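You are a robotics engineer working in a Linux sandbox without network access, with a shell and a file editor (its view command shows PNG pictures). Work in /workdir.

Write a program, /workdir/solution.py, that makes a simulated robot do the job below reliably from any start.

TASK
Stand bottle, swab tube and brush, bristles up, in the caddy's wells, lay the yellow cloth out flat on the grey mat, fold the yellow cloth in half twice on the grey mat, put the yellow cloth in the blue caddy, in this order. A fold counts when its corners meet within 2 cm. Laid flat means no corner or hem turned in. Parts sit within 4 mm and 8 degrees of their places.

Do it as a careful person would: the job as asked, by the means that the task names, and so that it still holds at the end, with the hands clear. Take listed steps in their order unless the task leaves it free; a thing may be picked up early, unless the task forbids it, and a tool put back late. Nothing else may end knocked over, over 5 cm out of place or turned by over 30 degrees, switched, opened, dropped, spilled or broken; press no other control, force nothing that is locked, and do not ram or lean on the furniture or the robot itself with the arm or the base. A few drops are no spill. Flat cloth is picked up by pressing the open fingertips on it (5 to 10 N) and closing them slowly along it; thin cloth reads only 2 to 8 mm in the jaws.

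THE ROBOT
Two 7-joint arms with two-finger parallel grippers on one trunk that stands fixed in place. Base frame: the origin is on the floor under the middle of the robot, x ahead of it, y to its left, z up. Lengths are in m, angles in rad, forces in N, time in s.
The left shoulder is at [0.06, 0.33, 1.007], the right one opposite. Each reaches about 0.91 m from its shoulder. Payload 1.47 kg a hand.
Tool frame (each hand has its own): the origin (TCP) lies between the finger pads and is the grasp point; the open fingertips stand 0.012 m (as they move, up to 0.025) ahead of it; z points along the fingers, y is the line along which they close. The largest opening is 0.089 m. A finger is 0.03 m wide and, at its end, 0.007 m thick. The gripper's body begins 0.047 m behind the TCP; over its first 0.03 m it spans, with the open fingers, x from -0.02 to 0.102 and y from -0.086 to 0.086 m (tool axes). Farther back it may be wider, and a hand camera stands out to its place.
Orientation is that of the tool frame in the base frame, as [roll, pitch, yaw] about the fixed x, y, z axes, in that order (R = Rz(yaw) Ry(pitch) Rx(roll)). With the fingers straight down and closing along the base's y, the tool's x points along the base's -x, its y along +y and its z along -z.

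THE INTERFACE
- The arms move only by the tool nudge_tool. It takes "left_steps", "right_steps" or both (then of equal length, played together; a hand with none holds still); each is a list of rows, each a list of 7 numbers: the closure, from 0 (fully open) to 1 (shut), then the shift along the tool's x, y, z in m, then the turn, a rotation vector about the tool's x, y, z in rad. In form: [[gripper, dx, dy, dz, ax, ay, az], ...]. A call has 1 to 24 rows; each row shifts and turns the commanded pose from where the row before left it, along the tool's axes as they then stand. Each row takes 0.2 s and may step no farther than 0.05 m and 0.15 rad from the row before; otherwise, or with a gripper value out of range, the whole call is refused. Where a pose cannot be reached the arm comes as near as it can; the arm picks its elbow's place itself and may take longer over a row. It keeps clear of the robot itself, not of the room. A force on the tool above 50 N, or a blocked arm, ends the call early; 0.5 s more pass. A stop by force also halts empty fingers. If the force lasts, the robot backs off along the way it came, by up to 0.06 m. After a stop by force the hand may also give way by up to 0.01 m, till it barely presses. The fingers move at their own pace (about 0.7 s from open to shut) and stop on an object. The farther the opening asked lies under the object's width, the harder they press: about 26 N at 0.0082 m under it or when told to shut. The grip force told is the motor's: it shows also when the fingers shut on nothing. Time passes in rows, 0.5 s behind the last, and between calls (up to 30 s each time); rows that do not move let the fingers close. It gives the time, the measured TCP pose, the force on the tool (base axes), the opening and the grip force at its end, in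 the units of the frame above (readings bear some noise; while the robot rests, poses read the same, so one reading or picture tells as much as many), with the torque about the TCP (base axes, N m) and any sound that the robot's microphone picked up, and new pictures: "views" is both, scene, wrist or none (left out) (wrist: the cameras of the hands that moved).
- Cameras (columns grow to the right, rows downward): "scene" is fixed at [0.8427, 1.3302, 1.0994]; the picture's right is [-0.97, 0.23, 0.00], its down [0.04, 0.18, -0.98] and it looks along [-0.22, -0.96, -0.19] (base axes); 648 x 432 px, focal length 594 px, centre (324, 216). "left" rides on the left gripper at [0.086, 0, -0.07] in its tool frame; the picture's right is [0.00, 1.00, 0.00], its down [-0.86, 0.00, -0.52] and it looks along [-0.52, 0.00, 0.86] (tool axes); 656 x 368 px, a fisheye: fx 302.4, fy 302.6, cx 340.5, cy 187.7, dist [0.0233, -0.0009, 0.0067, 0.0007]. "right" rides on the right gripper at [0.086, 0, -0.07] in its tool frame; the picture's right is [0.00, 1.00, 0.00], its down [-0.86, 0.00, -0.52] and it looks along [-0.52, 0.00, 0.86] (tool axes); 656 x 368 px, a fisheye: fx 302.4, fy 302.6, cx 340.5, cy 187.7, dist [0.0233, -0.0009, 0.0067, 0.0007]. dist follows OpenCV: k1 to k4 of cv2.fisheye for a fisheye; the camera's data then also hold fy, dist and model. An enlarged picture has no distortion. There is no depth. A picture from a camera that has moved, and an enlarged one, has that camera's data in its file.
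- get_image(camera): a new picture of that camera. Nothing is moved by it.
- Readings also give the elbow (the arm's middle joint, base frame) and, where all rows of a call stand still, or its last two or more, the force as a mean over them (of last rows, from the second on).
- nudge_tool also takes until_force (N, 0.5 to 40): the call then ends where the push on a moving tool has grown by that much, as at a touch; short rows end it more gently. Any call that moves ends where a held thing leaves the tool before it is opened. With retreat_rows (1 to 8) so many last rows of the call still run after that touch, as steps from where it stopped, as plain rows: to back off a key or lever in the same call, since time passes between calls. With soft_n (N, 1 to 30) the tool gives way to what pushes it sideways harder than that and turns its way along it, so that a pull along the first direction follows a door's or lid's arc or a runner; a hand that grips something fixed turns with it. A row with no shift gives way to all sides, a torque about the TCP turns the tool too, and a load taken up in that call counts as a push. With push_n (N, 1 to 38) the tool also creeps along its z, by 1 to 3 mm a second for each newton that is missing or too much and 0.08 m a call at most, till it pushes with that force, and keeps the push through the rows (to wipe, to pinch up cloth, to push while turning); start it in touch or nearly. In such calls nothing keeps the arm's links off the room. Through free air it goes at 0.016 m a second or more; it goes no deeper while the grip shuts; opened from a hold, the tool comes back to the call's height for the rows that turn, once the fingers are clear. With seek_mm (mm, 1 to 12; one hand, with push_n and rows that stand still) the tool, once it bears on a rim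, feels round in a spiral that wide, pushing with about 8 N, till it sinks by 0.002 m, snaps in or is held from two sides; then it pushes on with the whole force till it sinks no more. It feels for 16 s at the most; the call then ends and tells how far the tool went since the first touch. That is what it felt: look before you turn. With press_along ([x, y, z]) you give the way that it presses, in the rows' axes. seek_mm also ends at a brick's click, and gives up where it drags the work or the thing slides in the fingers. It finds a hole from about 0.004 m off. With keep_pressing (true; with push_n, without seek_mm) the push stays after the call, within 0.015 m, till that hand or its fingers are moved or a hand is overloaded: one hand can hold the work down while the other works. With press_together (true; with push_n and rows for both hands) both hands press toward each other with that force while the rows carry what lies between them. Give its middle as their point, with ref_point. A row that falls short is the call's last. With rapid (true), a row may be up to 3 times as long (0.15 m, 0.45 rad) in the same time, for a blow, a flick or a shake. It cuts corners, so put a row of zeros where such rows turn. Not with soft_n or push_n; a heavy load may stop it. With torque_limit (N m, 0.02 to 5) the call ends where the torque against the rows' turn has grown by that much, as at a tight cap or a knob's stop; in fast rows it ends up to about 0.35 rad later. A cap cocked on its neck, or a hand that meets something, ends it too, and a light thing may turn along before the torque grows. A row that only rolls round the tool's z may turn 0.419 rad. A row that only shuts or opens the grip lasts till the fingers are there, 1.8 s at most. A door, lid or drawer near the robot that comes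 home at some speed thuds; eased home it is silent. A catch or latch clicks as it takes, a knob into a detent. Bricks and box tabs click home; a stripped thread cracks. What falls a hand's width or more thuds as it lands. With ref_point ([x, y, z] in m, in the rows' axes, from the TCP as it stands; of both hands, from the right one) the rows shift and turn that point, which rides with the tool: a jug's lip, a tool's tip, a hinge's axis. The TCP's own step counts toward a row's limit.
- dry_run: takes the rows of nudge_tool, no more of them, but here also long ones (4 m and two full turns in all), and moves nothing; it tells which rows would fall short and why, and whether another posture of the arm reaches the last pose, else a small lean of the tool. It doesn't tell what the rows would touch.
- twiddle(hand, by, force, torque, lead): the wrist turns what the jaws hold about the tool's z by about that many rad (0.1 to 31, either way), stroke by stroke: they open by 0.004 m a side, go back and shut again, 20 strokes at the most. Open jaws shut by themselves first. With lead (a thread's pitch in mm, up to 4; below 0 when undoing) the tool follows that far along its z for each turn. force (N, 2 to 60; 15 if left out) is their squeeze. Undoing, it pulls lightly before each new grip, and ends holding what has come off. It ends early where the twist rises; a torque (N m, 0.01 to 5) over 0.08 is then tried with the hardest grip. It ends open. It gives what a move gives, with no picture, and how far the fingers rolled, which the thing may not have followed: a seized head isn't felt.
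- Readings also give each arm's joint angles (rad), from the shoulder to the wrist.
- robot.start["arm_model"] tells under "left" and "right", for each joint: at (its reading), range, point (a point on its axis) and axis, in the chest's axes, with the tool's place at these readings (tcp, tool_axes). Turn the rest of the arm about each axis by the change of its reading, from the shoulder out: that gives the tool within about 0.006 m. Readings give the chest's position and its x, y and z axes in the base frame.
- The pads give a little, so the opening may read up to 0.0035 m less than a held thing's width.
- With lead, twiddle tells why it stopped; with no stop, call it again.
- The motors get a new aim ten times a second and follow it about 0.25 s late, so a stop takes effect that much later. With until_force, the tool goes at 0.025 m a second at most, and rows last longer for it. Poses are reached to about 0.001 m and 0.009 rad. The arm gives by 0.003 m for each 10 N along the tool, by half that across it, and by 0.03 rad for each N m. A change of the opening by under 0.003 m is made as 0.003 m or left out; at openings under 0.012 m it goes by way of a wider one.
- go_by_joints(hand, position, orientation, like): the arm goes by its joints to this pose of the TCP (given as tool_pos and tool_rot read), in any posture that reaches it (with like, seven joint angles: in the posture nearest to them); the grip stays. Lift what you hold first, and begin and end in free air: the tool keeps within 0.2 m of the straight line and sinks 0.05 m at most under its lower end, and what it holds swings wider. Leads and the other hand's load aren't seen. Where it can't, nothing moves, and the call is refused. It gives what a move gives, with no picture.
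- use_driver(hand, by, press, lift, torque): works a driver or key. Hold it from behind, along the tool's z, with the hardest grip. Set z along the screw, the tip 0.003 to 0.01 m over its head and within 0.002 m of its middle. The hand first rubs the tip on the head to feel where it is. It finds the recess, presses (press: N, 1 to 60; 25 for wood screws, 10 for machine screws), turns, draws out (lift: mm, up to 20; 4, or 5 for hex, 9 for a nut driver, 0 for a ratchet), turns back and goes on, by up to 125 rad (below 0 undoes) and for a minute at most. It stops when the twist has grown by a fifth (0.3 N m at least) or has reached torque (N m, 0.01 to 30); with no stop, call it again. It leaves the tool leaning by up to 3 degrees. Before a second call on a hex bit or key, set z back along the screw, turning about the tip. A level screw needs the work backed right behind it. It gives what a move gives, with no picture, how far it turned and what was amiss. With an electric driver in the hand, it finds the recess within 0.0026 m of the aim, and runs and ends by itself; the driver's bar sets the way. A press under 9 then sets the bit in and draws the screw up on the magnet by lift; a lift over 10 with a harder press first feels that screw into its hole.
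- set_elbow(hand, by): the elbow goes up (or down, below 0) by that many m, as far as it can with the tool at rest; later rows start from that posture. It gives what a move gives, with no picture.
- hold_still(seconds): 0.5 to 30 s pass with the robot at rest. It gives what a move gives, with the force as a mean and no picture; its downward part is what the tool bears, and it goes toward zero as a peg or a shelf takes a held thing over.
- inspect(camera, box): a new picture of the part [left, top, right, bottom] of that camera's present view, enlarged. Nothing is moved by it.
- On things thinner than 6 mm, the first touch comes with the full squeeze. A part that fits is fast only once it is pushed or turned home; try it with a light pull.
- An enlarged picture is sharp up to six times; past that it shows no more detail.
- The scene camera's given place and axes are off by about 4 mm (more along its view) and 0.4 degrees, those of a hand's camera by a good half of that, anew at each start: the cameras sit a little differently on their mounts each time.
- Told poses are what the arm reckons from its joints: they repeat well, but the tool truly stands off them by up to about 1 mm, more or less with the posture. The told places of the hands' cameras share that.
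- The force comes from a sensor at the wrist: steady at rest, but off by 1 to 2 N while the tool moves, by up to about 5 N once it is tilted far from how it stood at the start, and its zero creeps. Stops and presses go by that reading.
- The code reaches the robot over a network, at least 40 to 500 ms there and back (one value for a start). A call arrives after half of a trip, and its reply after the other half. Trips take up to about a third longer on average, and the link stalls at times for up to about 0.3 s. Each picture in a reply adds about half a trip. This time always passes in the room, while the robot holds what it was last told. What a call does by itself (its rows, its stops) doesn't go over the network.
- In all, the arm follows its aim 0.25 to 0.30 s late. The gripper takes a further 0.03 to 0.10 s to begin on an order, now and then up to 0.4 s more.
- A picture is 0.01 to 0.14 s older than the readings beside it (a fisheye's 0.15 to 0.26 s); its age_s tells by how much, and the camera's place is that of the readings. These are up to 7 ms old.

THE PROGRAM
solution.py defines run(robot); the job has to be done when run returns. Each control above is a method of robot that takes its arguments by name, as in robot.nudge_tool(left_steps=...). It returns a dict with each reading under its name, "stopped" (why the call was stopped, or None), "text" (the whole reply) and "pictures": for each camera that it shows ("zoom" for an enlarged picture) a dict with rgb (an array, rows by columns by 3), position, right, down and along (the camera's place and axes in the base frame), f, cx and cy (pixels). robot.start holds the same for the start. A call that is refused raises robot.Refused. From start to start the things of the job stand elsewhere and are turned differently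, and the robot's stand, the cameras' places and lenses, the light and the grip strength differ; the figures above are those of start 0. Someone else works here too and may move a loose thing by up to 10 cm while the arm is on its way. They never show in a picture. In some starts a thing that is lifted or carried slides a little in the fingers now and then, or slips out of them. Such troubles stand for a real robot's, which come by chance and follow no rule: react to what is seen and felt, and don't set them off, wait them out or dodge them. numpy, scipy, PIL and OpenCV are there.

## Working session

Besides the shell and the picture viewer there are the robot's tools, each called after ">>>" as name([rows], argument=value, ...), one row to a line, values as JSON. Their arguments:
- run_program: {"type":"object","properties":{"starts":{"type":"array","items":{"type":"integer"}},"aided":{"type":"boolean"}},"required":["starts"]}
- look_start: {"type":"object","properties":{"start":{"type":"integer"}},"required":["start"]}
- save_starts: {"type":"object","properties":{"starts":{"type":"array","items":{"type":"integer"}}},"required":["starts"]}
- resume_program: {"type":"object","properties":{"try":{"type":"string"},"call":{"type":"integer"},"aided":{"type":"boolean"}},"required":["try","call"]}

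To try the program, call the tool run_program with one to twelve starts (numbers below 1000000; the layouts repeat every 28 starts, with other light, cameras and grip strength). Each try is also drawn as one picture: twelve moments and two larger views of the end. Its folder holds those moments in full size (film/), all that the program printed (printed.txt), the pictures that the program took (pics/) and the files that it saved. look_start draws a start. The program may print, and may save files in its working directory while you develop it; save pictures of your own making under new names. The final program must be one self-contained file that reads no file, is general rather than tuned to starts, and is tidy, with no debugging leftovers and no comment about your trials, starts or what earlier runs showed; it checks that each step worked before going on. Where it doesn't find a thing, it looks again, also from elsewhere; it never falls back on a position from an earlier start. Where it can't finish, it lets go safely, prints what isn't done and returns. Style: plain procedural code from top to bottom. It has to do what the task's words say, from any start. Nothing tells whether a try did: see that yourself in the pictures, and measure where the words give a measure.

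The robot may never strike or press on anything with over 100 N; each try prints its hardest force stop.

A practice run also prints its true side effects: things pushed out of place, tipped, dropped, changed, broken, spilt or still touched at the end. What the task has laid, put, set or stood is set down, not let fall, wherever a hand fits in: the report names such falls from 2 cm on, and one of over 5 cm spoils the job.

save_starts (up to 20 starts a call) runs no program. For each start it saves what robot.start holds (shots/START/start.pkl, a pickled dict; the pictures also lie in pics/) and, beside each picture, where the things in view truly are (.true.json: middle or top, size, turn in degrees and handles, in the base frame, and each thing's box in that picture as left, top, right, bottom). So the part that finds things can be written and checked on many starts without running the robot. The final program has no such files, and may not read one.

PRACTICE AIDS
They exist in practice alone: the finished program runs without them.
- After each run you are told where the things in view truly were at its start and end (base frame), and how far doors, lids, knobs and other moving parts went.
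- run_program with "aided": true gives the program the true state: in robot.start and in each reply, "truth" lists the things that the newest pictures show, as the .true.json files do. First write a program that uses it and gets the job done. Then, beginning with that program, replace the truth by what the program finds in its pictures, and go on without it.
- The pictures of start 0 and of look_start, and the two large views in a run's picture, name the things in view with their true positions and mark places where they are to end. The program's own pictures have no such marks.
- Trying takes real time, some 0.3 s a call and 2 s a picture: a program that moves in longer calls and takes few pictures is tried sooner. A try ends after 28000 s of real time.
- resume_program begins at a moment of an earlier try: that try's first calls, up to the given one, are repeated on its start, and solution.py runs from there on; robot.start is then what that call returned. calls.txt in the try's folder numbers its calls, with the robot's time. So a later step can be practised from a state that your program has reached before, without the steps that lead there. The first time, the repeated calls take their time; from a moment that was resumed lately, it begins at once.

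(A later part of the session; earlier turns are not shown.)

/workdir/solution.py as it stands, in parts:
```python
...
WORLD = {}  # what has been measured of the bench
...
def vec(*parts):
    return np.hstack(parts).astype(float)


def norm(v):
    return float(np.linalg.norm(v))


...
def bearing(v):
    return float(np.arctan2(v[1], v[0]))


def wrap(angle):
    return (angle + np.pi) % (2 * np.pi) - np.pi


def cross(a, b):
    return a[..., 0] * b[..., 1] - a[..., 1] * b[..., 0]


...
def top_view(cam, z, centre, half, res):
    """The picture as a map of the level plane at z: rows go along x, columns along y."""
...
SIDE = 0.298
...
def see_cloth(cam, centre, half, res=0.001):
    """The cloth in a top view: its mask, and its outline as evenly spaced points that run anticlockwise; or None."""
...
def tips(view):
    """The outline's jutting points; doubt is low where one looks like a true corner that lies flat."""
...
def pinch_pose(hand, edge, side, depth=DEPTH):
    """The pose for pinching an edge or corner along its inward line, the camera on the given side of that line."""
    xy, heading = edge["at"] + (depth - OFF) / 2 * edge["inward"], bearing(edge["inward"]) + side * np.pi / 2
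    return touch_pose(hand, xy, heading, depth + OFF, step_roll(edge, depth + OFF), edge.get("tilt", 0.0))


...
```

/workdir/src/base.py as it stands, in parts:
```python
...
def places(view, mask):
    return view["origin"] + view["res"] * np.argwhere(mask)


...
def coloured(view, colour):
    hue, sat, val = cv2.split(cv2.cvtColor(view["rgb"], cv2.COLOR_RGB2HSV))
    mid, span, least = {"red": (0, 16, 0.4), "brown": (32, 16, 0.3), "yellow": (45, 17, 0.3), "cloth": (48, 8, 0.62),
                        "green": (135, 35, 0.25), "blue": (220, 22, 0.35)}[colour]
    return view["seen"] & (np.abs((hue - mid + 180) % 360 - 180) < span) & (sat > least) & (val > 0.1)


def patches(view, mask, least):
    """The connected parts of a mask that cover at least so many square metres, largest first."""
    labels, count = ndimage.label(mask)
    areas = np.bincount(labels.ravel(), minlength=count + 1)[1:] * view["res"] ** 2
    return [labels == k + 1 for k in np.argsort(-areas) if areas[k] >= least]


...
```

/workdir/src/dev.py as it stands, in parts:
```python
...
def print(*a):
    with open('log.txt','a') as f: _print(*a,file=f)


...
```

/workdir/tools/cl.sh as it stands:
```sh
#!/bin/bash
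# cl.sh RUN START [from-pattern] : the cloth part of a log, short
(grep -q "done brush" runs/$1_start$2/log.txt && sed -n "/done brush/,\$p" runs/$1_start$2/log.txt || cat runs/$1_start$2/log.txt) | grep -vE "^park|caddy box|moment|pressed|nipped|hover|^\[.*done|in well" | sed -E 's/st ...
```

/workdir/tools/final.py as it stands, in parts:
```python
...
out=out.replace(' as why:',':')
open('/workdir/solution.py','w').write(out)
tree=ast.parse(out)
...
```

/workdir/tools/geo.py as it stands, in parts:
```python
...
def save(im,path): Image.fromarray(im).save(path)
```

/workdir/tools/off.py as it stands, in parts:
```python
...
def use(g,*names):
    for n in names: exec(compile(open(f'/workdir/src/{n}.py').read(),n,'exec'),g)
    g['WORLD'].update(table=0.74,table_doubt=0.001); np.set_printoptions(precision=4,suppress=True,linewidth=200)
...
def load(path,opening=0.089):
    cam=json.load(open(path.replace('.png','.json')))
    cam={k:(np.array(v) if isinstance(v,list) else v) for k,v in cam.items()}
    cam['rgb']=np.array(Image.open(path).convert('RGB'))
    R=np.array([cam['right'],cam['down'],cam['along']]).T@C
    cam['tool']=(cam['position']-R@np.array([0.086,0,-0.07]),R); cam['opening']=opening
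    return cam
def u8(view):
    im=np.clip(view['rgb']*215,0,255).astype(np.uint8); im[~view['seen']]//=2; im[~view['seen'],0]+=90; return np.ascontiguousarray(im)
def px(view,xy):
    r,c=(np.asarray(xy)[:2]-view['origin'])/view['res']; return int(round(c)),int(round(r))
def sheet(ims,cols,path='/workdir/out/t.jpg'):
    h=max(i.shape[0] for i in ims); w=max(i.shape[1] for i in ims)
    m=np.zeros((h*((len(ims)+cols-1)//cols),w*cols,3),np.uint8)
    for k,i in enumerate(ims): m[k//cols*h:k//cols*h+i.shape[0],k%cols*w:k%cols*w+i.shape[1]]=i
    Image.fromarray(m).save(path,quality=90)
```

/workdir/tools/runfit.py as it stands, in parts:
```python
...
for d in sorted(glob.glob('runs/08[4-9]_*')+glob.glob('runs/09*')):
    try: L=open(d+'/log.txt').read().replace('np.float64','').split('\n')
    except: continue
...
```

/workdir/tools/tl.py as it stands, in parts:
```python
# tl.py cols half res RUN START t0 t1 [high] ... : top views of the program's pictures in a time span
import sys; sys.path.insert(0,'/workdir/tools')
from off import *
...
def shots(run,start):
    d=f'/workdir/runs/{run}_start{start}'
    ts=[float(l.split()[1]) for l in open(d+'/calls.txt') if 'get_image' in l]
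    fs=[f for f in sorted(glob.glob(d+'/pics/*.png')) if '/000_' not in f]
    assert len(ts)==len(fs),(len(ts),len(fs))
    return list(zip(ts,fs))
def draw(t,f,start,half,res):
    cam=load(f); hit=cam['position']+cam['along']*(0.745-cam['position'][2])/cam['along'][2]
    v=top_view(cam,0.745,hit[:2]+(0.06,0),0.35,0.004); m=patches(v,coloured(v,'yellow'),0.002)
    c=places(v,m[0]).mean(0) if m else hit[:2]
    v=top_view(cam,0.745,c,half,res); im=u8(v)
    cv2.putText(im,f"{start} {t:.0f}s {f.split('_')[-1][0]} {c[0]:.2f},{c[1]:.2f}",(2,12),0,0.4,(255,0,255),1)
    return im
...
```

View /workdir/out/t1019.jpg

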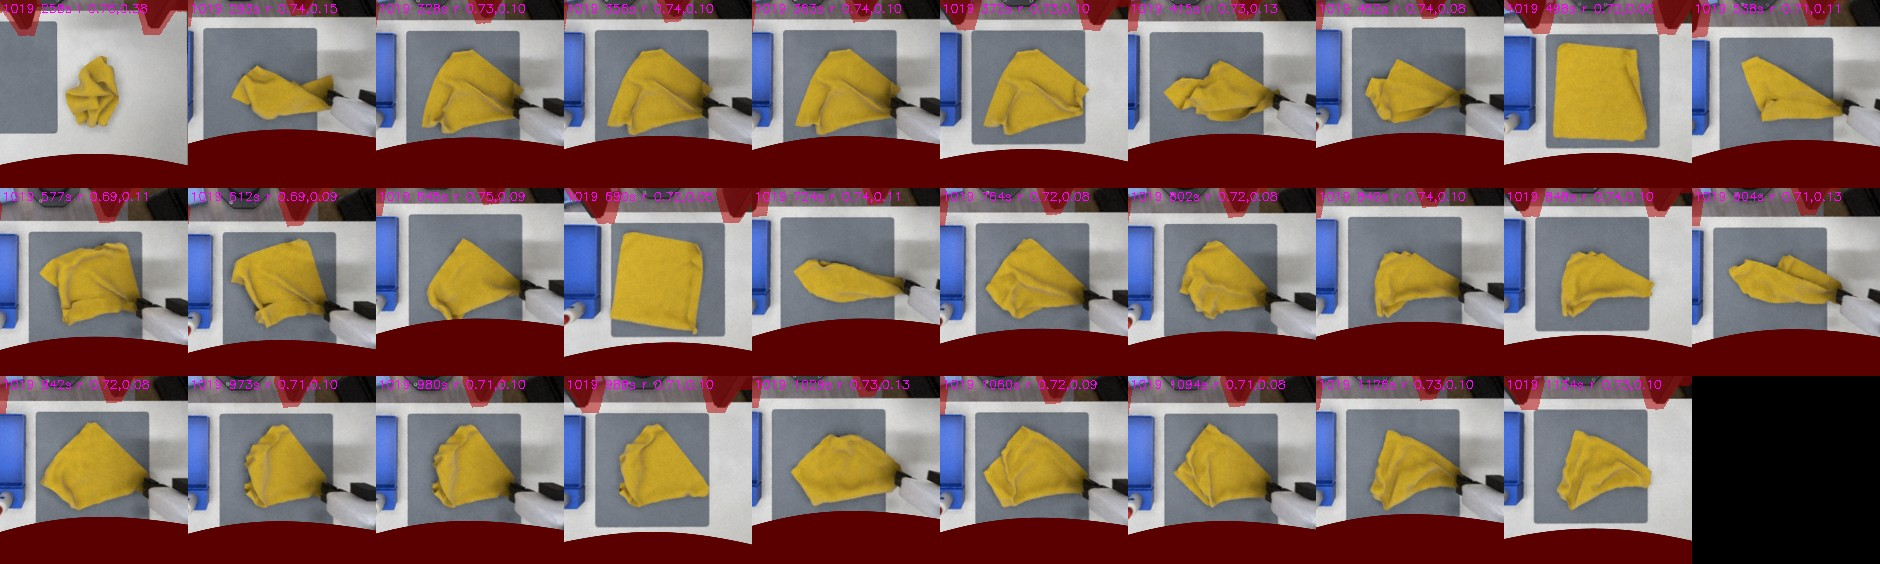

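View /workdir/out/t1015.jpg

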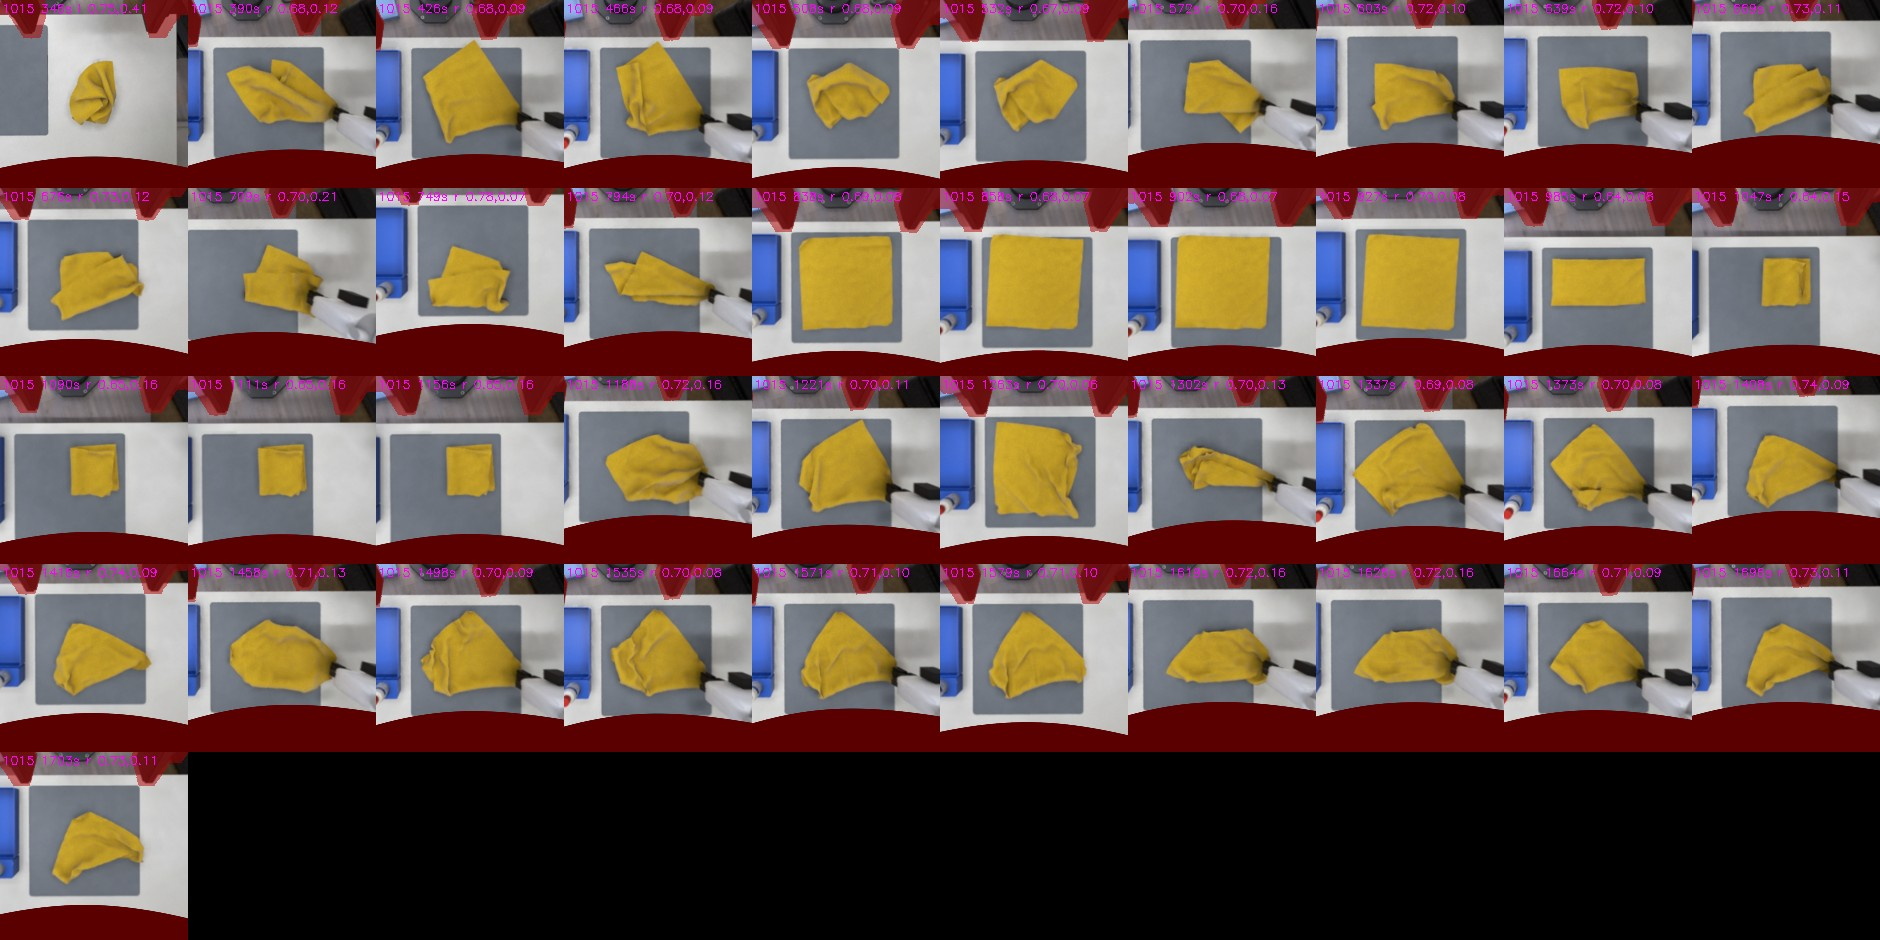

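```bash
cd /workdir && cat > /tmp/d.py <<'E'
import sys; sys.path.insert(0,'/workdir/tools')
from off import *
from tl import shots
exec(open('/workdir/solution.py').read())
np.set_printoptions(precision=3,suppress=True,linewidth=200)
ims=[]
for s,ts in ((1019,(328,452,498,538,645,690,764,942,1060,1134)),(1015,(426,466,1221,1263,1337,1373,1498,1571))):
  WORLD.update(table=0.74,edge=0.495,mat=vec(0.71,0.08,0),things={},heap=np.zeros((0,4)),wells=np.array([[0.783,-0.178,0.78],[0.783,-0.248,0.78],[0.783,-0.308,0.78]]))
  for t,f in shots('093',s):
    if not any(abs(t-x)<1.01 for x in ts): continue
    cam=load(f); 
    kite=cam['position'][2]<1.175
    held=cam['position'][:2]+(0.166,0.27)
    v=see_cloth(cam,held-vec(0.026,0.21),0.3) if kite else see_cloth(cam,cam['position'][:2]+(0.115,0),0.34)
    w=top_view(cam,0.743,vec(0.71,0.1),0.25,0.0014); im=u8(w)
    cv2.putText(im,f"{s} {t:.0f} a{v['area']/SIDE**2:.2f}",(2,14),0,0.5,(255,0,255),1)
    if kite: cv2.circle(im,px(w,held),4,(255,0,0),-1)
    for tip in tips(v):
        arm=held-tip['at']; ang=wrap(bearing(tip['inward'])-bearing(arm))
        if tip['doubt']<7:
            cv2.circle(im,px(w,tip['at']),3,(0,0,255),-1); cv2.putText(im,f"{tip['doubt']:.1f}",px(w,tip['at']+(0,0.008)),0,0.5,(0,0,0),2)
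            print(s,round(t),'kite' if kite else 'look',tip['at'],'doubt %.1f'%tip['doubt'],('arm %.3f ang %.2f side %d R %s'%(norm(arm),ang,ang*cross(arm,v['middle']-tip['at'])>0,bool(pinch_pose('right',tip,-1)))) if kite else ('L',[bool(pinch_pose('left',tip,k)) for k in (1,-1)],'R',[bool(pinch_pose('right',tip,k)) for k in (1,-1)]))
    ims.append(im)
sheet(ims,5)
E
python3 /tmp/d.py
```

```text
1019 328 kite [0.6   0.049] doubt 5.5 arm 0.239 ang -0.39 side 1 R True
1019 328 kite [ 0.838 -0.05 ] doubt 7.0 arm 0.299 ang 0.55 side 1 R True
1019 328 kite [0.593 0.111] doubt 5.5 arm 0.199 ang -0.95 side 1 R True
1019 452 kite [0.632 0.043] doubt 1.2 arm 0.224 ang -0.74 side 1 R True
1019 452 kite [ 0.693 -0.041] doubt 3.5 arm 0.282 ang -0.82 side 1 R True
1019 452 kite [ 0.74  -0.059] doubt 5.8 arm 0.295 ang 0.17 side 0 R True
1019 498 look [ 0.575 -0.067] doubt 4.7 ('L', [False, True], 'R', [True, True])
1019 498 look [ 0.858 -0.077] doubt 2.2 ('L', [False, False], 'R', [False, True])
1019 498 look [0.866 0.208] doubt 5.7 ('L', [True, True], 'R', [False, False])
1019 498 look [0.581 0.186] doubt 2.5 ('L', [True, True], 'R', [True, False])
1019 538 kite [ 0.613 -0.035] doubt 1.6 arm 0.349 ang -0.05 side 1 R True
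1019 538 kite [0.799 0.031] doubt 3.4 arm 0.269 ang 0.67 side 1 R True
1019 538 kite [0.591 0.013] doubt 4.4 arm 0.313 ang -1.12 side 1 R True
1019 645 kite [0.608 0.071] doubt 1.9 arm 0.223 ang -0.72 side 1 R True
1019 690 look [ 0.571 -0.065] doubt 5.0 ('L', [False, True], 'R', [True, True])
1019 690 look [ 0.835 -0.11 ] doubt 1.1 ('L', [False, False], 'R', [False, True])
1019 690 look [0.883 0.167] doubt 5.5 ('L', [True, True], 'R', [False, False])
1019 690 look [0.599 0.171] doubt 5.4 ('L', [True, True], 'R', [True, False])
1019 764 kite [ 0.739 -0.072] doubt 3.4 arm 0.308 ang 0.02 side 1 R True
1019 764 kite [0.835 0.028] doubt 5.7 arm 0.226 ang 1.02 side 1 R False
1019 764 kite [0.581 0.074] doubt 5.7 arm 0.233 ang -0.87 side 1 R True
1019 942 kite [0.565 0.065] doubt 5.3 arm 0.250 ang -0.43 side 1 R True
1019 942 kite [ 0.759 -0.086] doubt 3.2 arm 0.324 ang 0.22 side 1 R True
1019 942 kite [0.564 0.087] doubt 5.5 arm 0.235 ang -0.92 side 1 R True
1019 1060 kite [0.575 0.049] doubt 2.7 arm 0.253 ang -0.64 side 1 R True
1019 1060 kite [ 0.726 -0.076] doubt 3.8 arm 0.312 ang -0.07 side 0 R True
1019 1060 kite [ 0.833 -0.013] doubt 4.6 arm 0.262 ang 0.77 side 1 R True
1019 1134 look [0.599 0.029] doubt 4.0 ('L', [True, True], 'R', [True, True])
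1019 1134 look [ 0.789 -0.032] doubt 4.8 ('L', [True, True], 'R', [False, True])
1019 1134 look [0.855 0.014] doubt 4.7 ('L', [False, False], 'R', [False, False])
1019 1134 look [0.78  0.257] doubt 4.6 ('L', [True, True], 'R', [False, False])
1019 1134 look [0.728 0.27 ] doubt 5.7 ('L', [True, True], 'R', [False, False])
1015 426 kite [ 0.622 -0.059] doubt 2.8 arm 0.324 ang 0.07 side 1 R True
1015 426 kite [0.506 0.104] doubt 0.6 arm 0.277 ang -0.67 side 1 R True
1015 466 kite [ 0.598 -0.045] doubt 2.8 arm 0.307 ang 0.07 side 0 R True
1015 466 kite [0.512 0.088] doubt 0.5 arm 0.276 ang -0.64 side 1 R True
1015 1221 kite [ 0.74  -0.039] doubt 5.1 arm 0.276 ang 0.36 side 1 R True
1015 1221 kite [0.825 0.007] doubt 4.8 arm 0.243 ang 0.81 side 1 R True
1015 1221 kite [0.533 0.163] doubt 1.2 arm 0.225 ang -0.65 side 1 R True
1015 1263 look [ 0.548 -0.057] doubt 1.2 ('L', [False, True], 'R', [True, True])
1015 1263 look [ 0.839 -0.054] doubt 5.2 ('L', [False, False], 'R', [False, True])
1015 1263 look [0.627 0.212] doubt 7.0 ('L', [True, False], 'R', [True, True])
1015 1337 kite [ 0.705 -0.106] doubt 1.8 arm 0.346 ang 0.14 side 1 R True
1015 1337 kite [0.835 0.02 ] doubt 3.6 arm 0.233 ang 1.18 side 1 R False
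1015 1373 kite [ 0.678 -0.073] doubt 2.6 arm 0.300 ang 0.14 side 1 R True
1015 1373 kite [0.551 0.066] doubt 3.1 arm 0.254 ang -0.67 side 1 R True
1015 1498 kite [0.552 0.082] doubt 6.3 arm 0.252 ang -0.49 side 1 R True
1015 1498 kite [ 0.706 -0.062] doubt 6.9 arm 0.305 ang -0.20 side 0 R True
1015 1498 kite [0.553 0.105] doubt 6.3 arm 0.238 ang -0.80 side 1 R True
1015 1571 kite [0.561 0.066] doubt 5.3 arm 0.255 ang -0.44 side 1 R True
```

View /workdir/out/t.jpg

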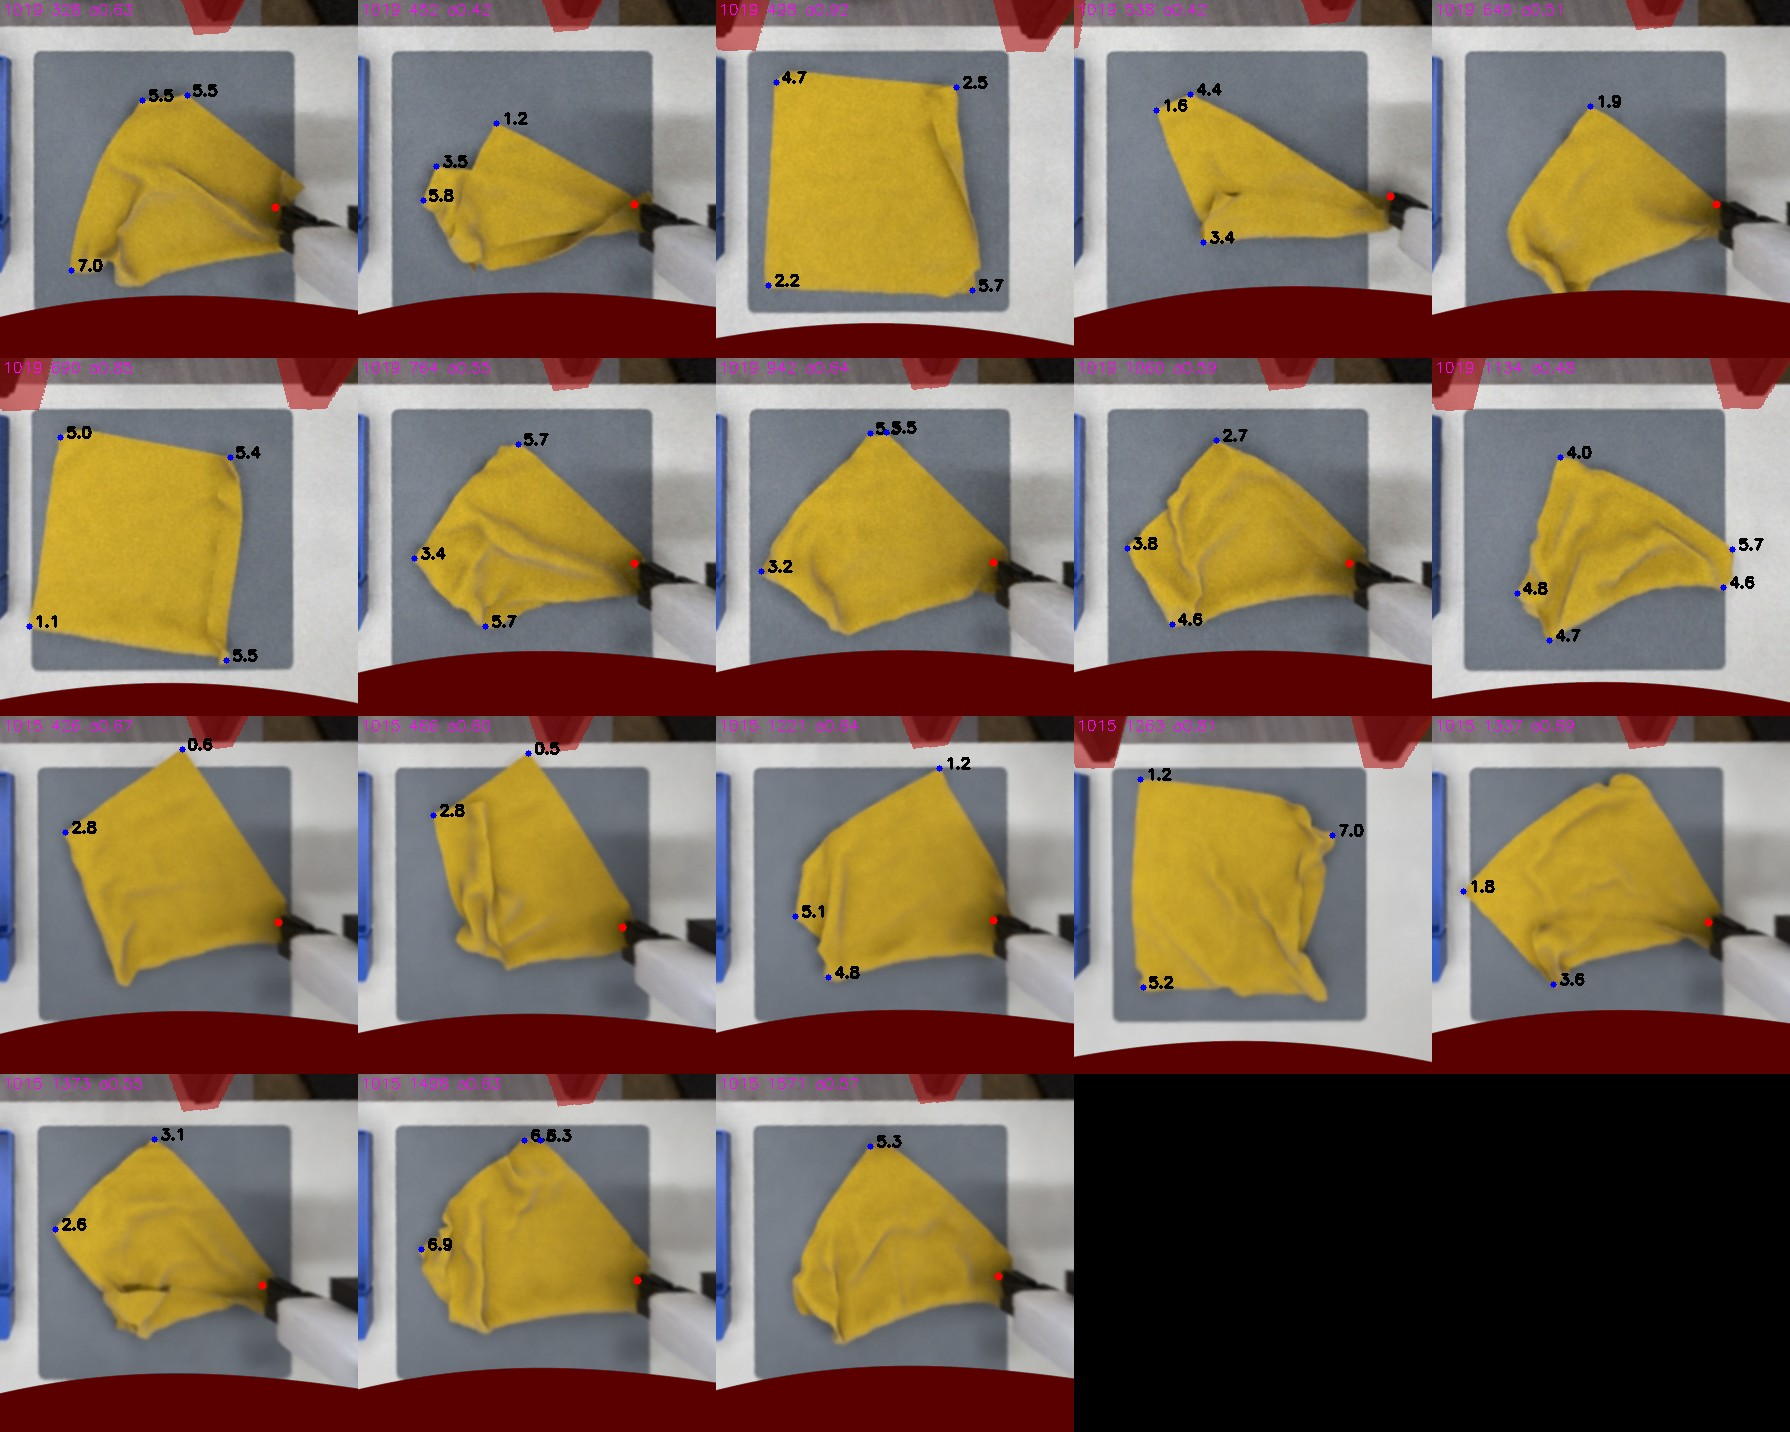

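```bash
cd /workdir && grep -h "kite" runs/0[6-9]*/printed.txt | tail -3; grep -n -A8 "def near_corner" src/cdev.py; cat > /tmp/e.py <<'E'
import glob,re,numpy as np
rows=[]
for f in sorted(glob.glob('/workdir/runs/0[5-9]*/printed.txt')):
    for l in open(f):
        if 'kite [' in l:
            v=[float(x) for x in re.findall(r'-?\d+\.?\d*(?:e-?\d+)?',l.replace('np.float64','').replace('float32',''))]
            rows.append(v[:8]+[np.nan]*(8-len(v[:8])))
R=np.array(rows); print(R.shape, R[-3:])
np.save('/tmp/kite.npy',R)
E
python3 /tmp/e.py; cat > /tmp/f.py <<'E'
import sys; sys.path.insert(0,'/workdir/tools')
from off import *
from tl import shots
use(globals(),'base','bench')
ims=[]
for t,f in shots('093',1015):
    c=load(f)
    if 980<t<1160 and c['position'][2]>1.12: ims.append(u8(top_view(c,0.746,vec(0.635,0.15),0.12,0.0007)))
for s in (1018,1022,1017):
  for t,f in shots('093',s)[-14:]:
    c=load(f)
    if c['position'][2]>1.15:
        v=top_view(c,0.745,c['position'][:2]+(0.115,0),0.3,0.004); m=patches(v,coloured(v,'yellow'),0.002)
        if m and m[0].sum()*16e-6<0.03: ims.append(u8(top_view(c,0.746,places(v,m[0]).mean(0),0.12,0.0007)))
sheet(ims,5)
E
python3 /tmp/f.py
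```

```text
53:def near_corner(p):
54-    t=truth('cloth')
55-    if not t: return ''
56-    d=np.linalg.norm(np.array(t['own_corners'])[:,:len(p)]-p,axis=1)
57-    return f'c{d.argmin()}:{d.min()*1000:.0f}'
(0,) []
```

View /workdir/out/t.jpg

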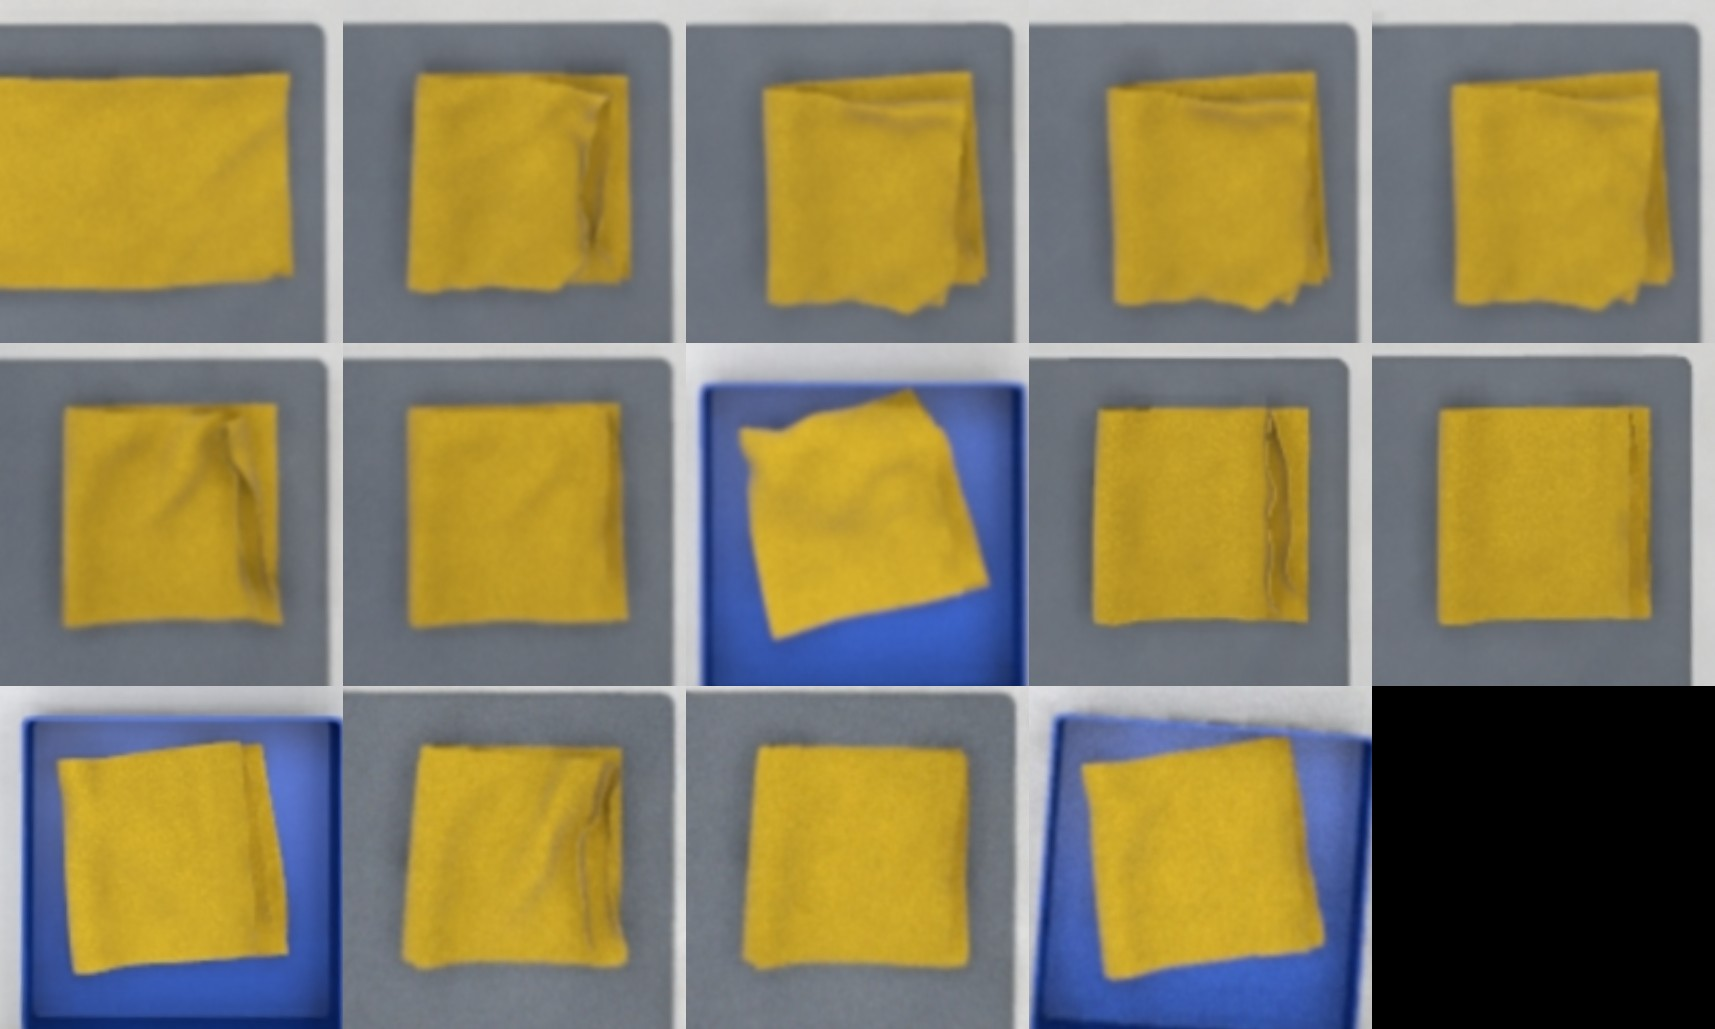

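```bash
cd /workdir && grep -rl "kite" runs --include=* -I 2>/dev/null | grep -v solution.py | wc -l; grep -rl "kite" runs -I | grep -v solution.py | tail -3; grep -rh "kite" $(grep -rl "kite" runs -I | grep -v solution.py | tail -3) | tail -5; cat tools/sq.sh | head -5
```

```text
130
runs/059_start0/log.txt
runs/079_start6/log.txt
runs/092_start183/log.txt
    kite [0.6962 0.011 ] 0.283 -0.09 18.9 c1:10
    kite [0.7601 0.0141] 0.278 0.42 1.9 c2:9
    kite [0.8345 0.2258] 0.119 0.91 8.6 c3:62
    kite [0.7813 0.3029] 0.048 0.81 16.1 c3:63
    kite [0.7341 0.3017] 0.011 0.46 13.8 c3:73
#!/bin/bash
# sq.sh RUN STARTS... : one line per start
r=$1; shift
for n in "$@"; do echo "== $n: $(bash tools/cl.sh $r $n 170 | grep -E 'LOOK|pair|span|strokes|TROUBLE|Stopped|pinched|gathered|first|ridge|unhook|FORCED|raised l|FAILED|sweep|@patted|@in tray' | sed -E 's/LOOK folds ([0-9]) area 0?/A\1/; s/ t=[0-9]*//; s/pair \[[^]]*\] \[[^]]*\]/PAIR/; s/strokes.*/S/; s/ pull.*//; s/first \[[^]]*\]/first/; s/pinched (.)[a-z]* 0?(\.[0-9]*) 0?(\.[0-9]*).*/\1\2w\3/; s/gathered (.).*/G\1/; s/.*ridge.*/F1/; s/.*raised l.*w=([.0-9]*)\|.*w=([.0-9]*).*/F2 \1 \2/; s/.*DRAW FAILED.*/LOST/; s/sweep.*/sweep/; s/unhook.*/U/; s/@patted.*/pat/; s/@in tray.*/tray/; s/^ *//' | tr '\n' '|' | cut -c1-700)"; done
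```

```bash
cd /workdir && cat > /tmp/e.py <<'E'
import glob,re,numpy as np
rows=[];g=0
for f in sorted(glob.glob('/workdir/runs/0[7-9]*/log.txt')):
    k=0;prev=False
    for l in open(f):
        if 'LOOK' in l: k=0
        m=re.match(r'\s*kite \[\s*(\S+)\s+(\S+)\s*\] (\S+) (\S+) (\S+) c(\d):(\d+)',l)
        if m:
            if not prev: k+=1; g+=1
            rows.append([float(x) for x in m.groups()]+[k,g])
        prev=bool(m)
R=np.array(rows); print(R.shape)
x,y,arm,ang,d,c,err,k,g=R.T
for name,sel in (('near, first view',(ang<-0.33)&(ang>-1.05)&(k==1)&(x<0.68)),('near, later',(ang<-0.33)&(ang>-1.05)&(k>1)&(x<0.68)),('far',(ang>0.33)&(ang<1.05))):
    print(name)
    for a0,a1 in ((0.18,0.21),(0.21,0.23),(0.23,0.25),(0.25,0.29)):
        print('  arm',a0,a1,end=': ')
        for d0,d1 in ((0,2.4),(2.4,3.2),(3.2,4.5),(4.5,6.5),(6.5,99)):
            s=sel&(arm>=a0)&(arm<a1)&(d>=d0)&(d<d1)
            print(f'd<{d1} {(err[s]<16).sum()}/{(err[s]<30).sum()}/{s.sum()}',end='  ')
        print()
s=(ang<-0.33)&(ang>-1.05)&(d<2.4)&(arm>0.18)&(arm<0.29); print(np.sort(x[s])[:12],s.sum())
s=(ang<-0.33)&(ang>-1.05)&(k>1)&(x<0.68)&(arm>0.225)&(arm<0.29)&(d>=2.4)&(d<6.5)
np.set_printoptions(suppress=True,linewidth=200); print(R[s])
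E
python3 /tmp/e.py
```

```text
(1232, 9)
near, first view
  arm 0.18 0.21: d<2.4 1/1/1  d<3.2 0/0/1  d<4.5 0/0/0  d<6.5 2/2/3  d<99 0/0/3  
  arm 0.21 0.23: d<2.4 3/4/5  d<3.2 1/1/1  d<4.5 0/1/3  d<6.5 1/1/4  d<99 2/2/2  
  arm 0.23 0.25: d<2.4 9/10/10  d<3.2 1/1/2  d<4.5 0/1/3  d<6.5 1/1/4  d<99 2/2/4  
  arm 0.25 0.29: d<2.4 19/19/22  d<3.2 0/0/1  d<4.5 0/0/0  d<6.5 0/1/5  d<99 3/4/10  
near, later
  arm 0.18 0.21: d<2.4 0/0/0  d<3.2 0/0/1  d<4.5 0/0/0  d<6.5 1/2/3  d<99 0/0/0  
  arm 0.21 0.23: d<2.4 8/8/8  d<3.2 2/2/2  d<4.5 2/2/3  d<6.5 0/2/2  d<99 0/0/0  
  arm 0.23 0.25: d<2.4 19/19/20  d<3.2 5/6/6  d<4.5 7/7/7  d<6.5 2/3/3  d<99 1/2/5  
  arm 0.25 0.29: d<2.4 28/28/28  d<3.2 1/1/1  d<4.5 3/3/3  d<6.5 1/2/2  d<99 0/1/3  
far
  arm 0.18 0.21: d<2.4 0/0/1  d<3.2 0/0/0  d<4.5 0/0/1  d<6.5 0/0/11  d<99 0/0/8  
  arm 0.21 0.23: d<2.4 0/0/0  d<3.2 0/0/1  d<4.5 0/0/5  d<6.5 0/0/9  d<99 0/1/17  
  arm 0.23 0.25: d<2.4 0/0/1  d<3.2 0/0/2  d<4.5 1/4/11  d<6.5 2/2/9  d<99 3/4/18  
  arm 0.25 0.29: d<2.4 2/2/7  d<3.2 1/2/6  d<4.5 3/3/9  d<6.5 1/4/20  d<99 3/4/23  
[0.5008 0.5059 0.5084 0.5091 0.5122 0.513  0.5196 0.5206 0.5207 0.5265
 0.5292 0.5308] 99
[[  0.5508   0.101    0.241   -0.71     2.9      0.      15.       2.      17.    ]
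 [  0.5492   0.082    0.245   -0.47     6.1      0.      14.       3.      18.    ]
 [  0.659    0.0699   0.229   -0.81     3.2      2.      68.       2.      22.    ]
 [  0.5982   0.0884   0.244   -0.57     2.7      2.       8.       2.      86.    ]
 [  0.5169   0.1669   0.241   -0.94     3.6      1.      13.       2.      93.    ]
 [  0.6084   0.0546   0.236   -0.42     3.2      0.       5.       4.     112.    ]
 [  0.6338   0.0805   0.239   -0.67     4.       2.       5.       2.     123.    ]
 [  0.6342   0.0814   0.238   -0.7      4.4      2.       6.       3.     124.    ]
 [  0.5245   0.168    0.233   -0.68     2.8      1.       4.       2.     140.    ]
 [  0.5243   0.168    0.233   -0.68     2.8      1.       4.       3.     141.    ]
 [  0.536    0.1473   0.231   -0.62     2.5      1.       4.       4.     142.    ]
 [  0.5555   0.0797   0.253   -0.98     4.7      1.      15.       4.     161.    ]
 [  0.637    0.0088   0.24    -0.53     4.2      3.       3.       3.     166.    ]
 [  0.5722   0.0576   0.256   -0.55     2.8      1.       5.       4.     167.    ]
 [  0.5403   0.1098   0.24    -0.7      3.3      2.       4.       3.     170.    ]
 [  0.5397   0.1002   0.25    -0.73     4.9      1.      18.       2.     193.    ]
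 [  0.5535   0.0798   0.243   -0.67     5.6      1.      17.       3.     194.    ]
 [  0.5416   0.1942   0.226   -0.66     2.4      3.       5.       3.     206.    ]
 [  0.5816   0.0428   0.256   -0.83     3.7      3.       9.       2.     217.    ]
 [  0.5908   0.0265   0.252   -0.81     3.6      3.       9.       3.     218.    ]
 [  0.5902   0.026    0.253   -0.79     3.7      3.       8.       4.     219.    ]
 [  0.5181   0.2118   0.232   -0.86     3.1      0.      24.       2.     221.    ]
 [  0.5899   0.059    0.237   -0.43     6.       2.       9.       2.     233.    ]
 [  0.5874   0.0515   0.236   -0.42     3.8      2.      13.       3.     234.    ]]
```

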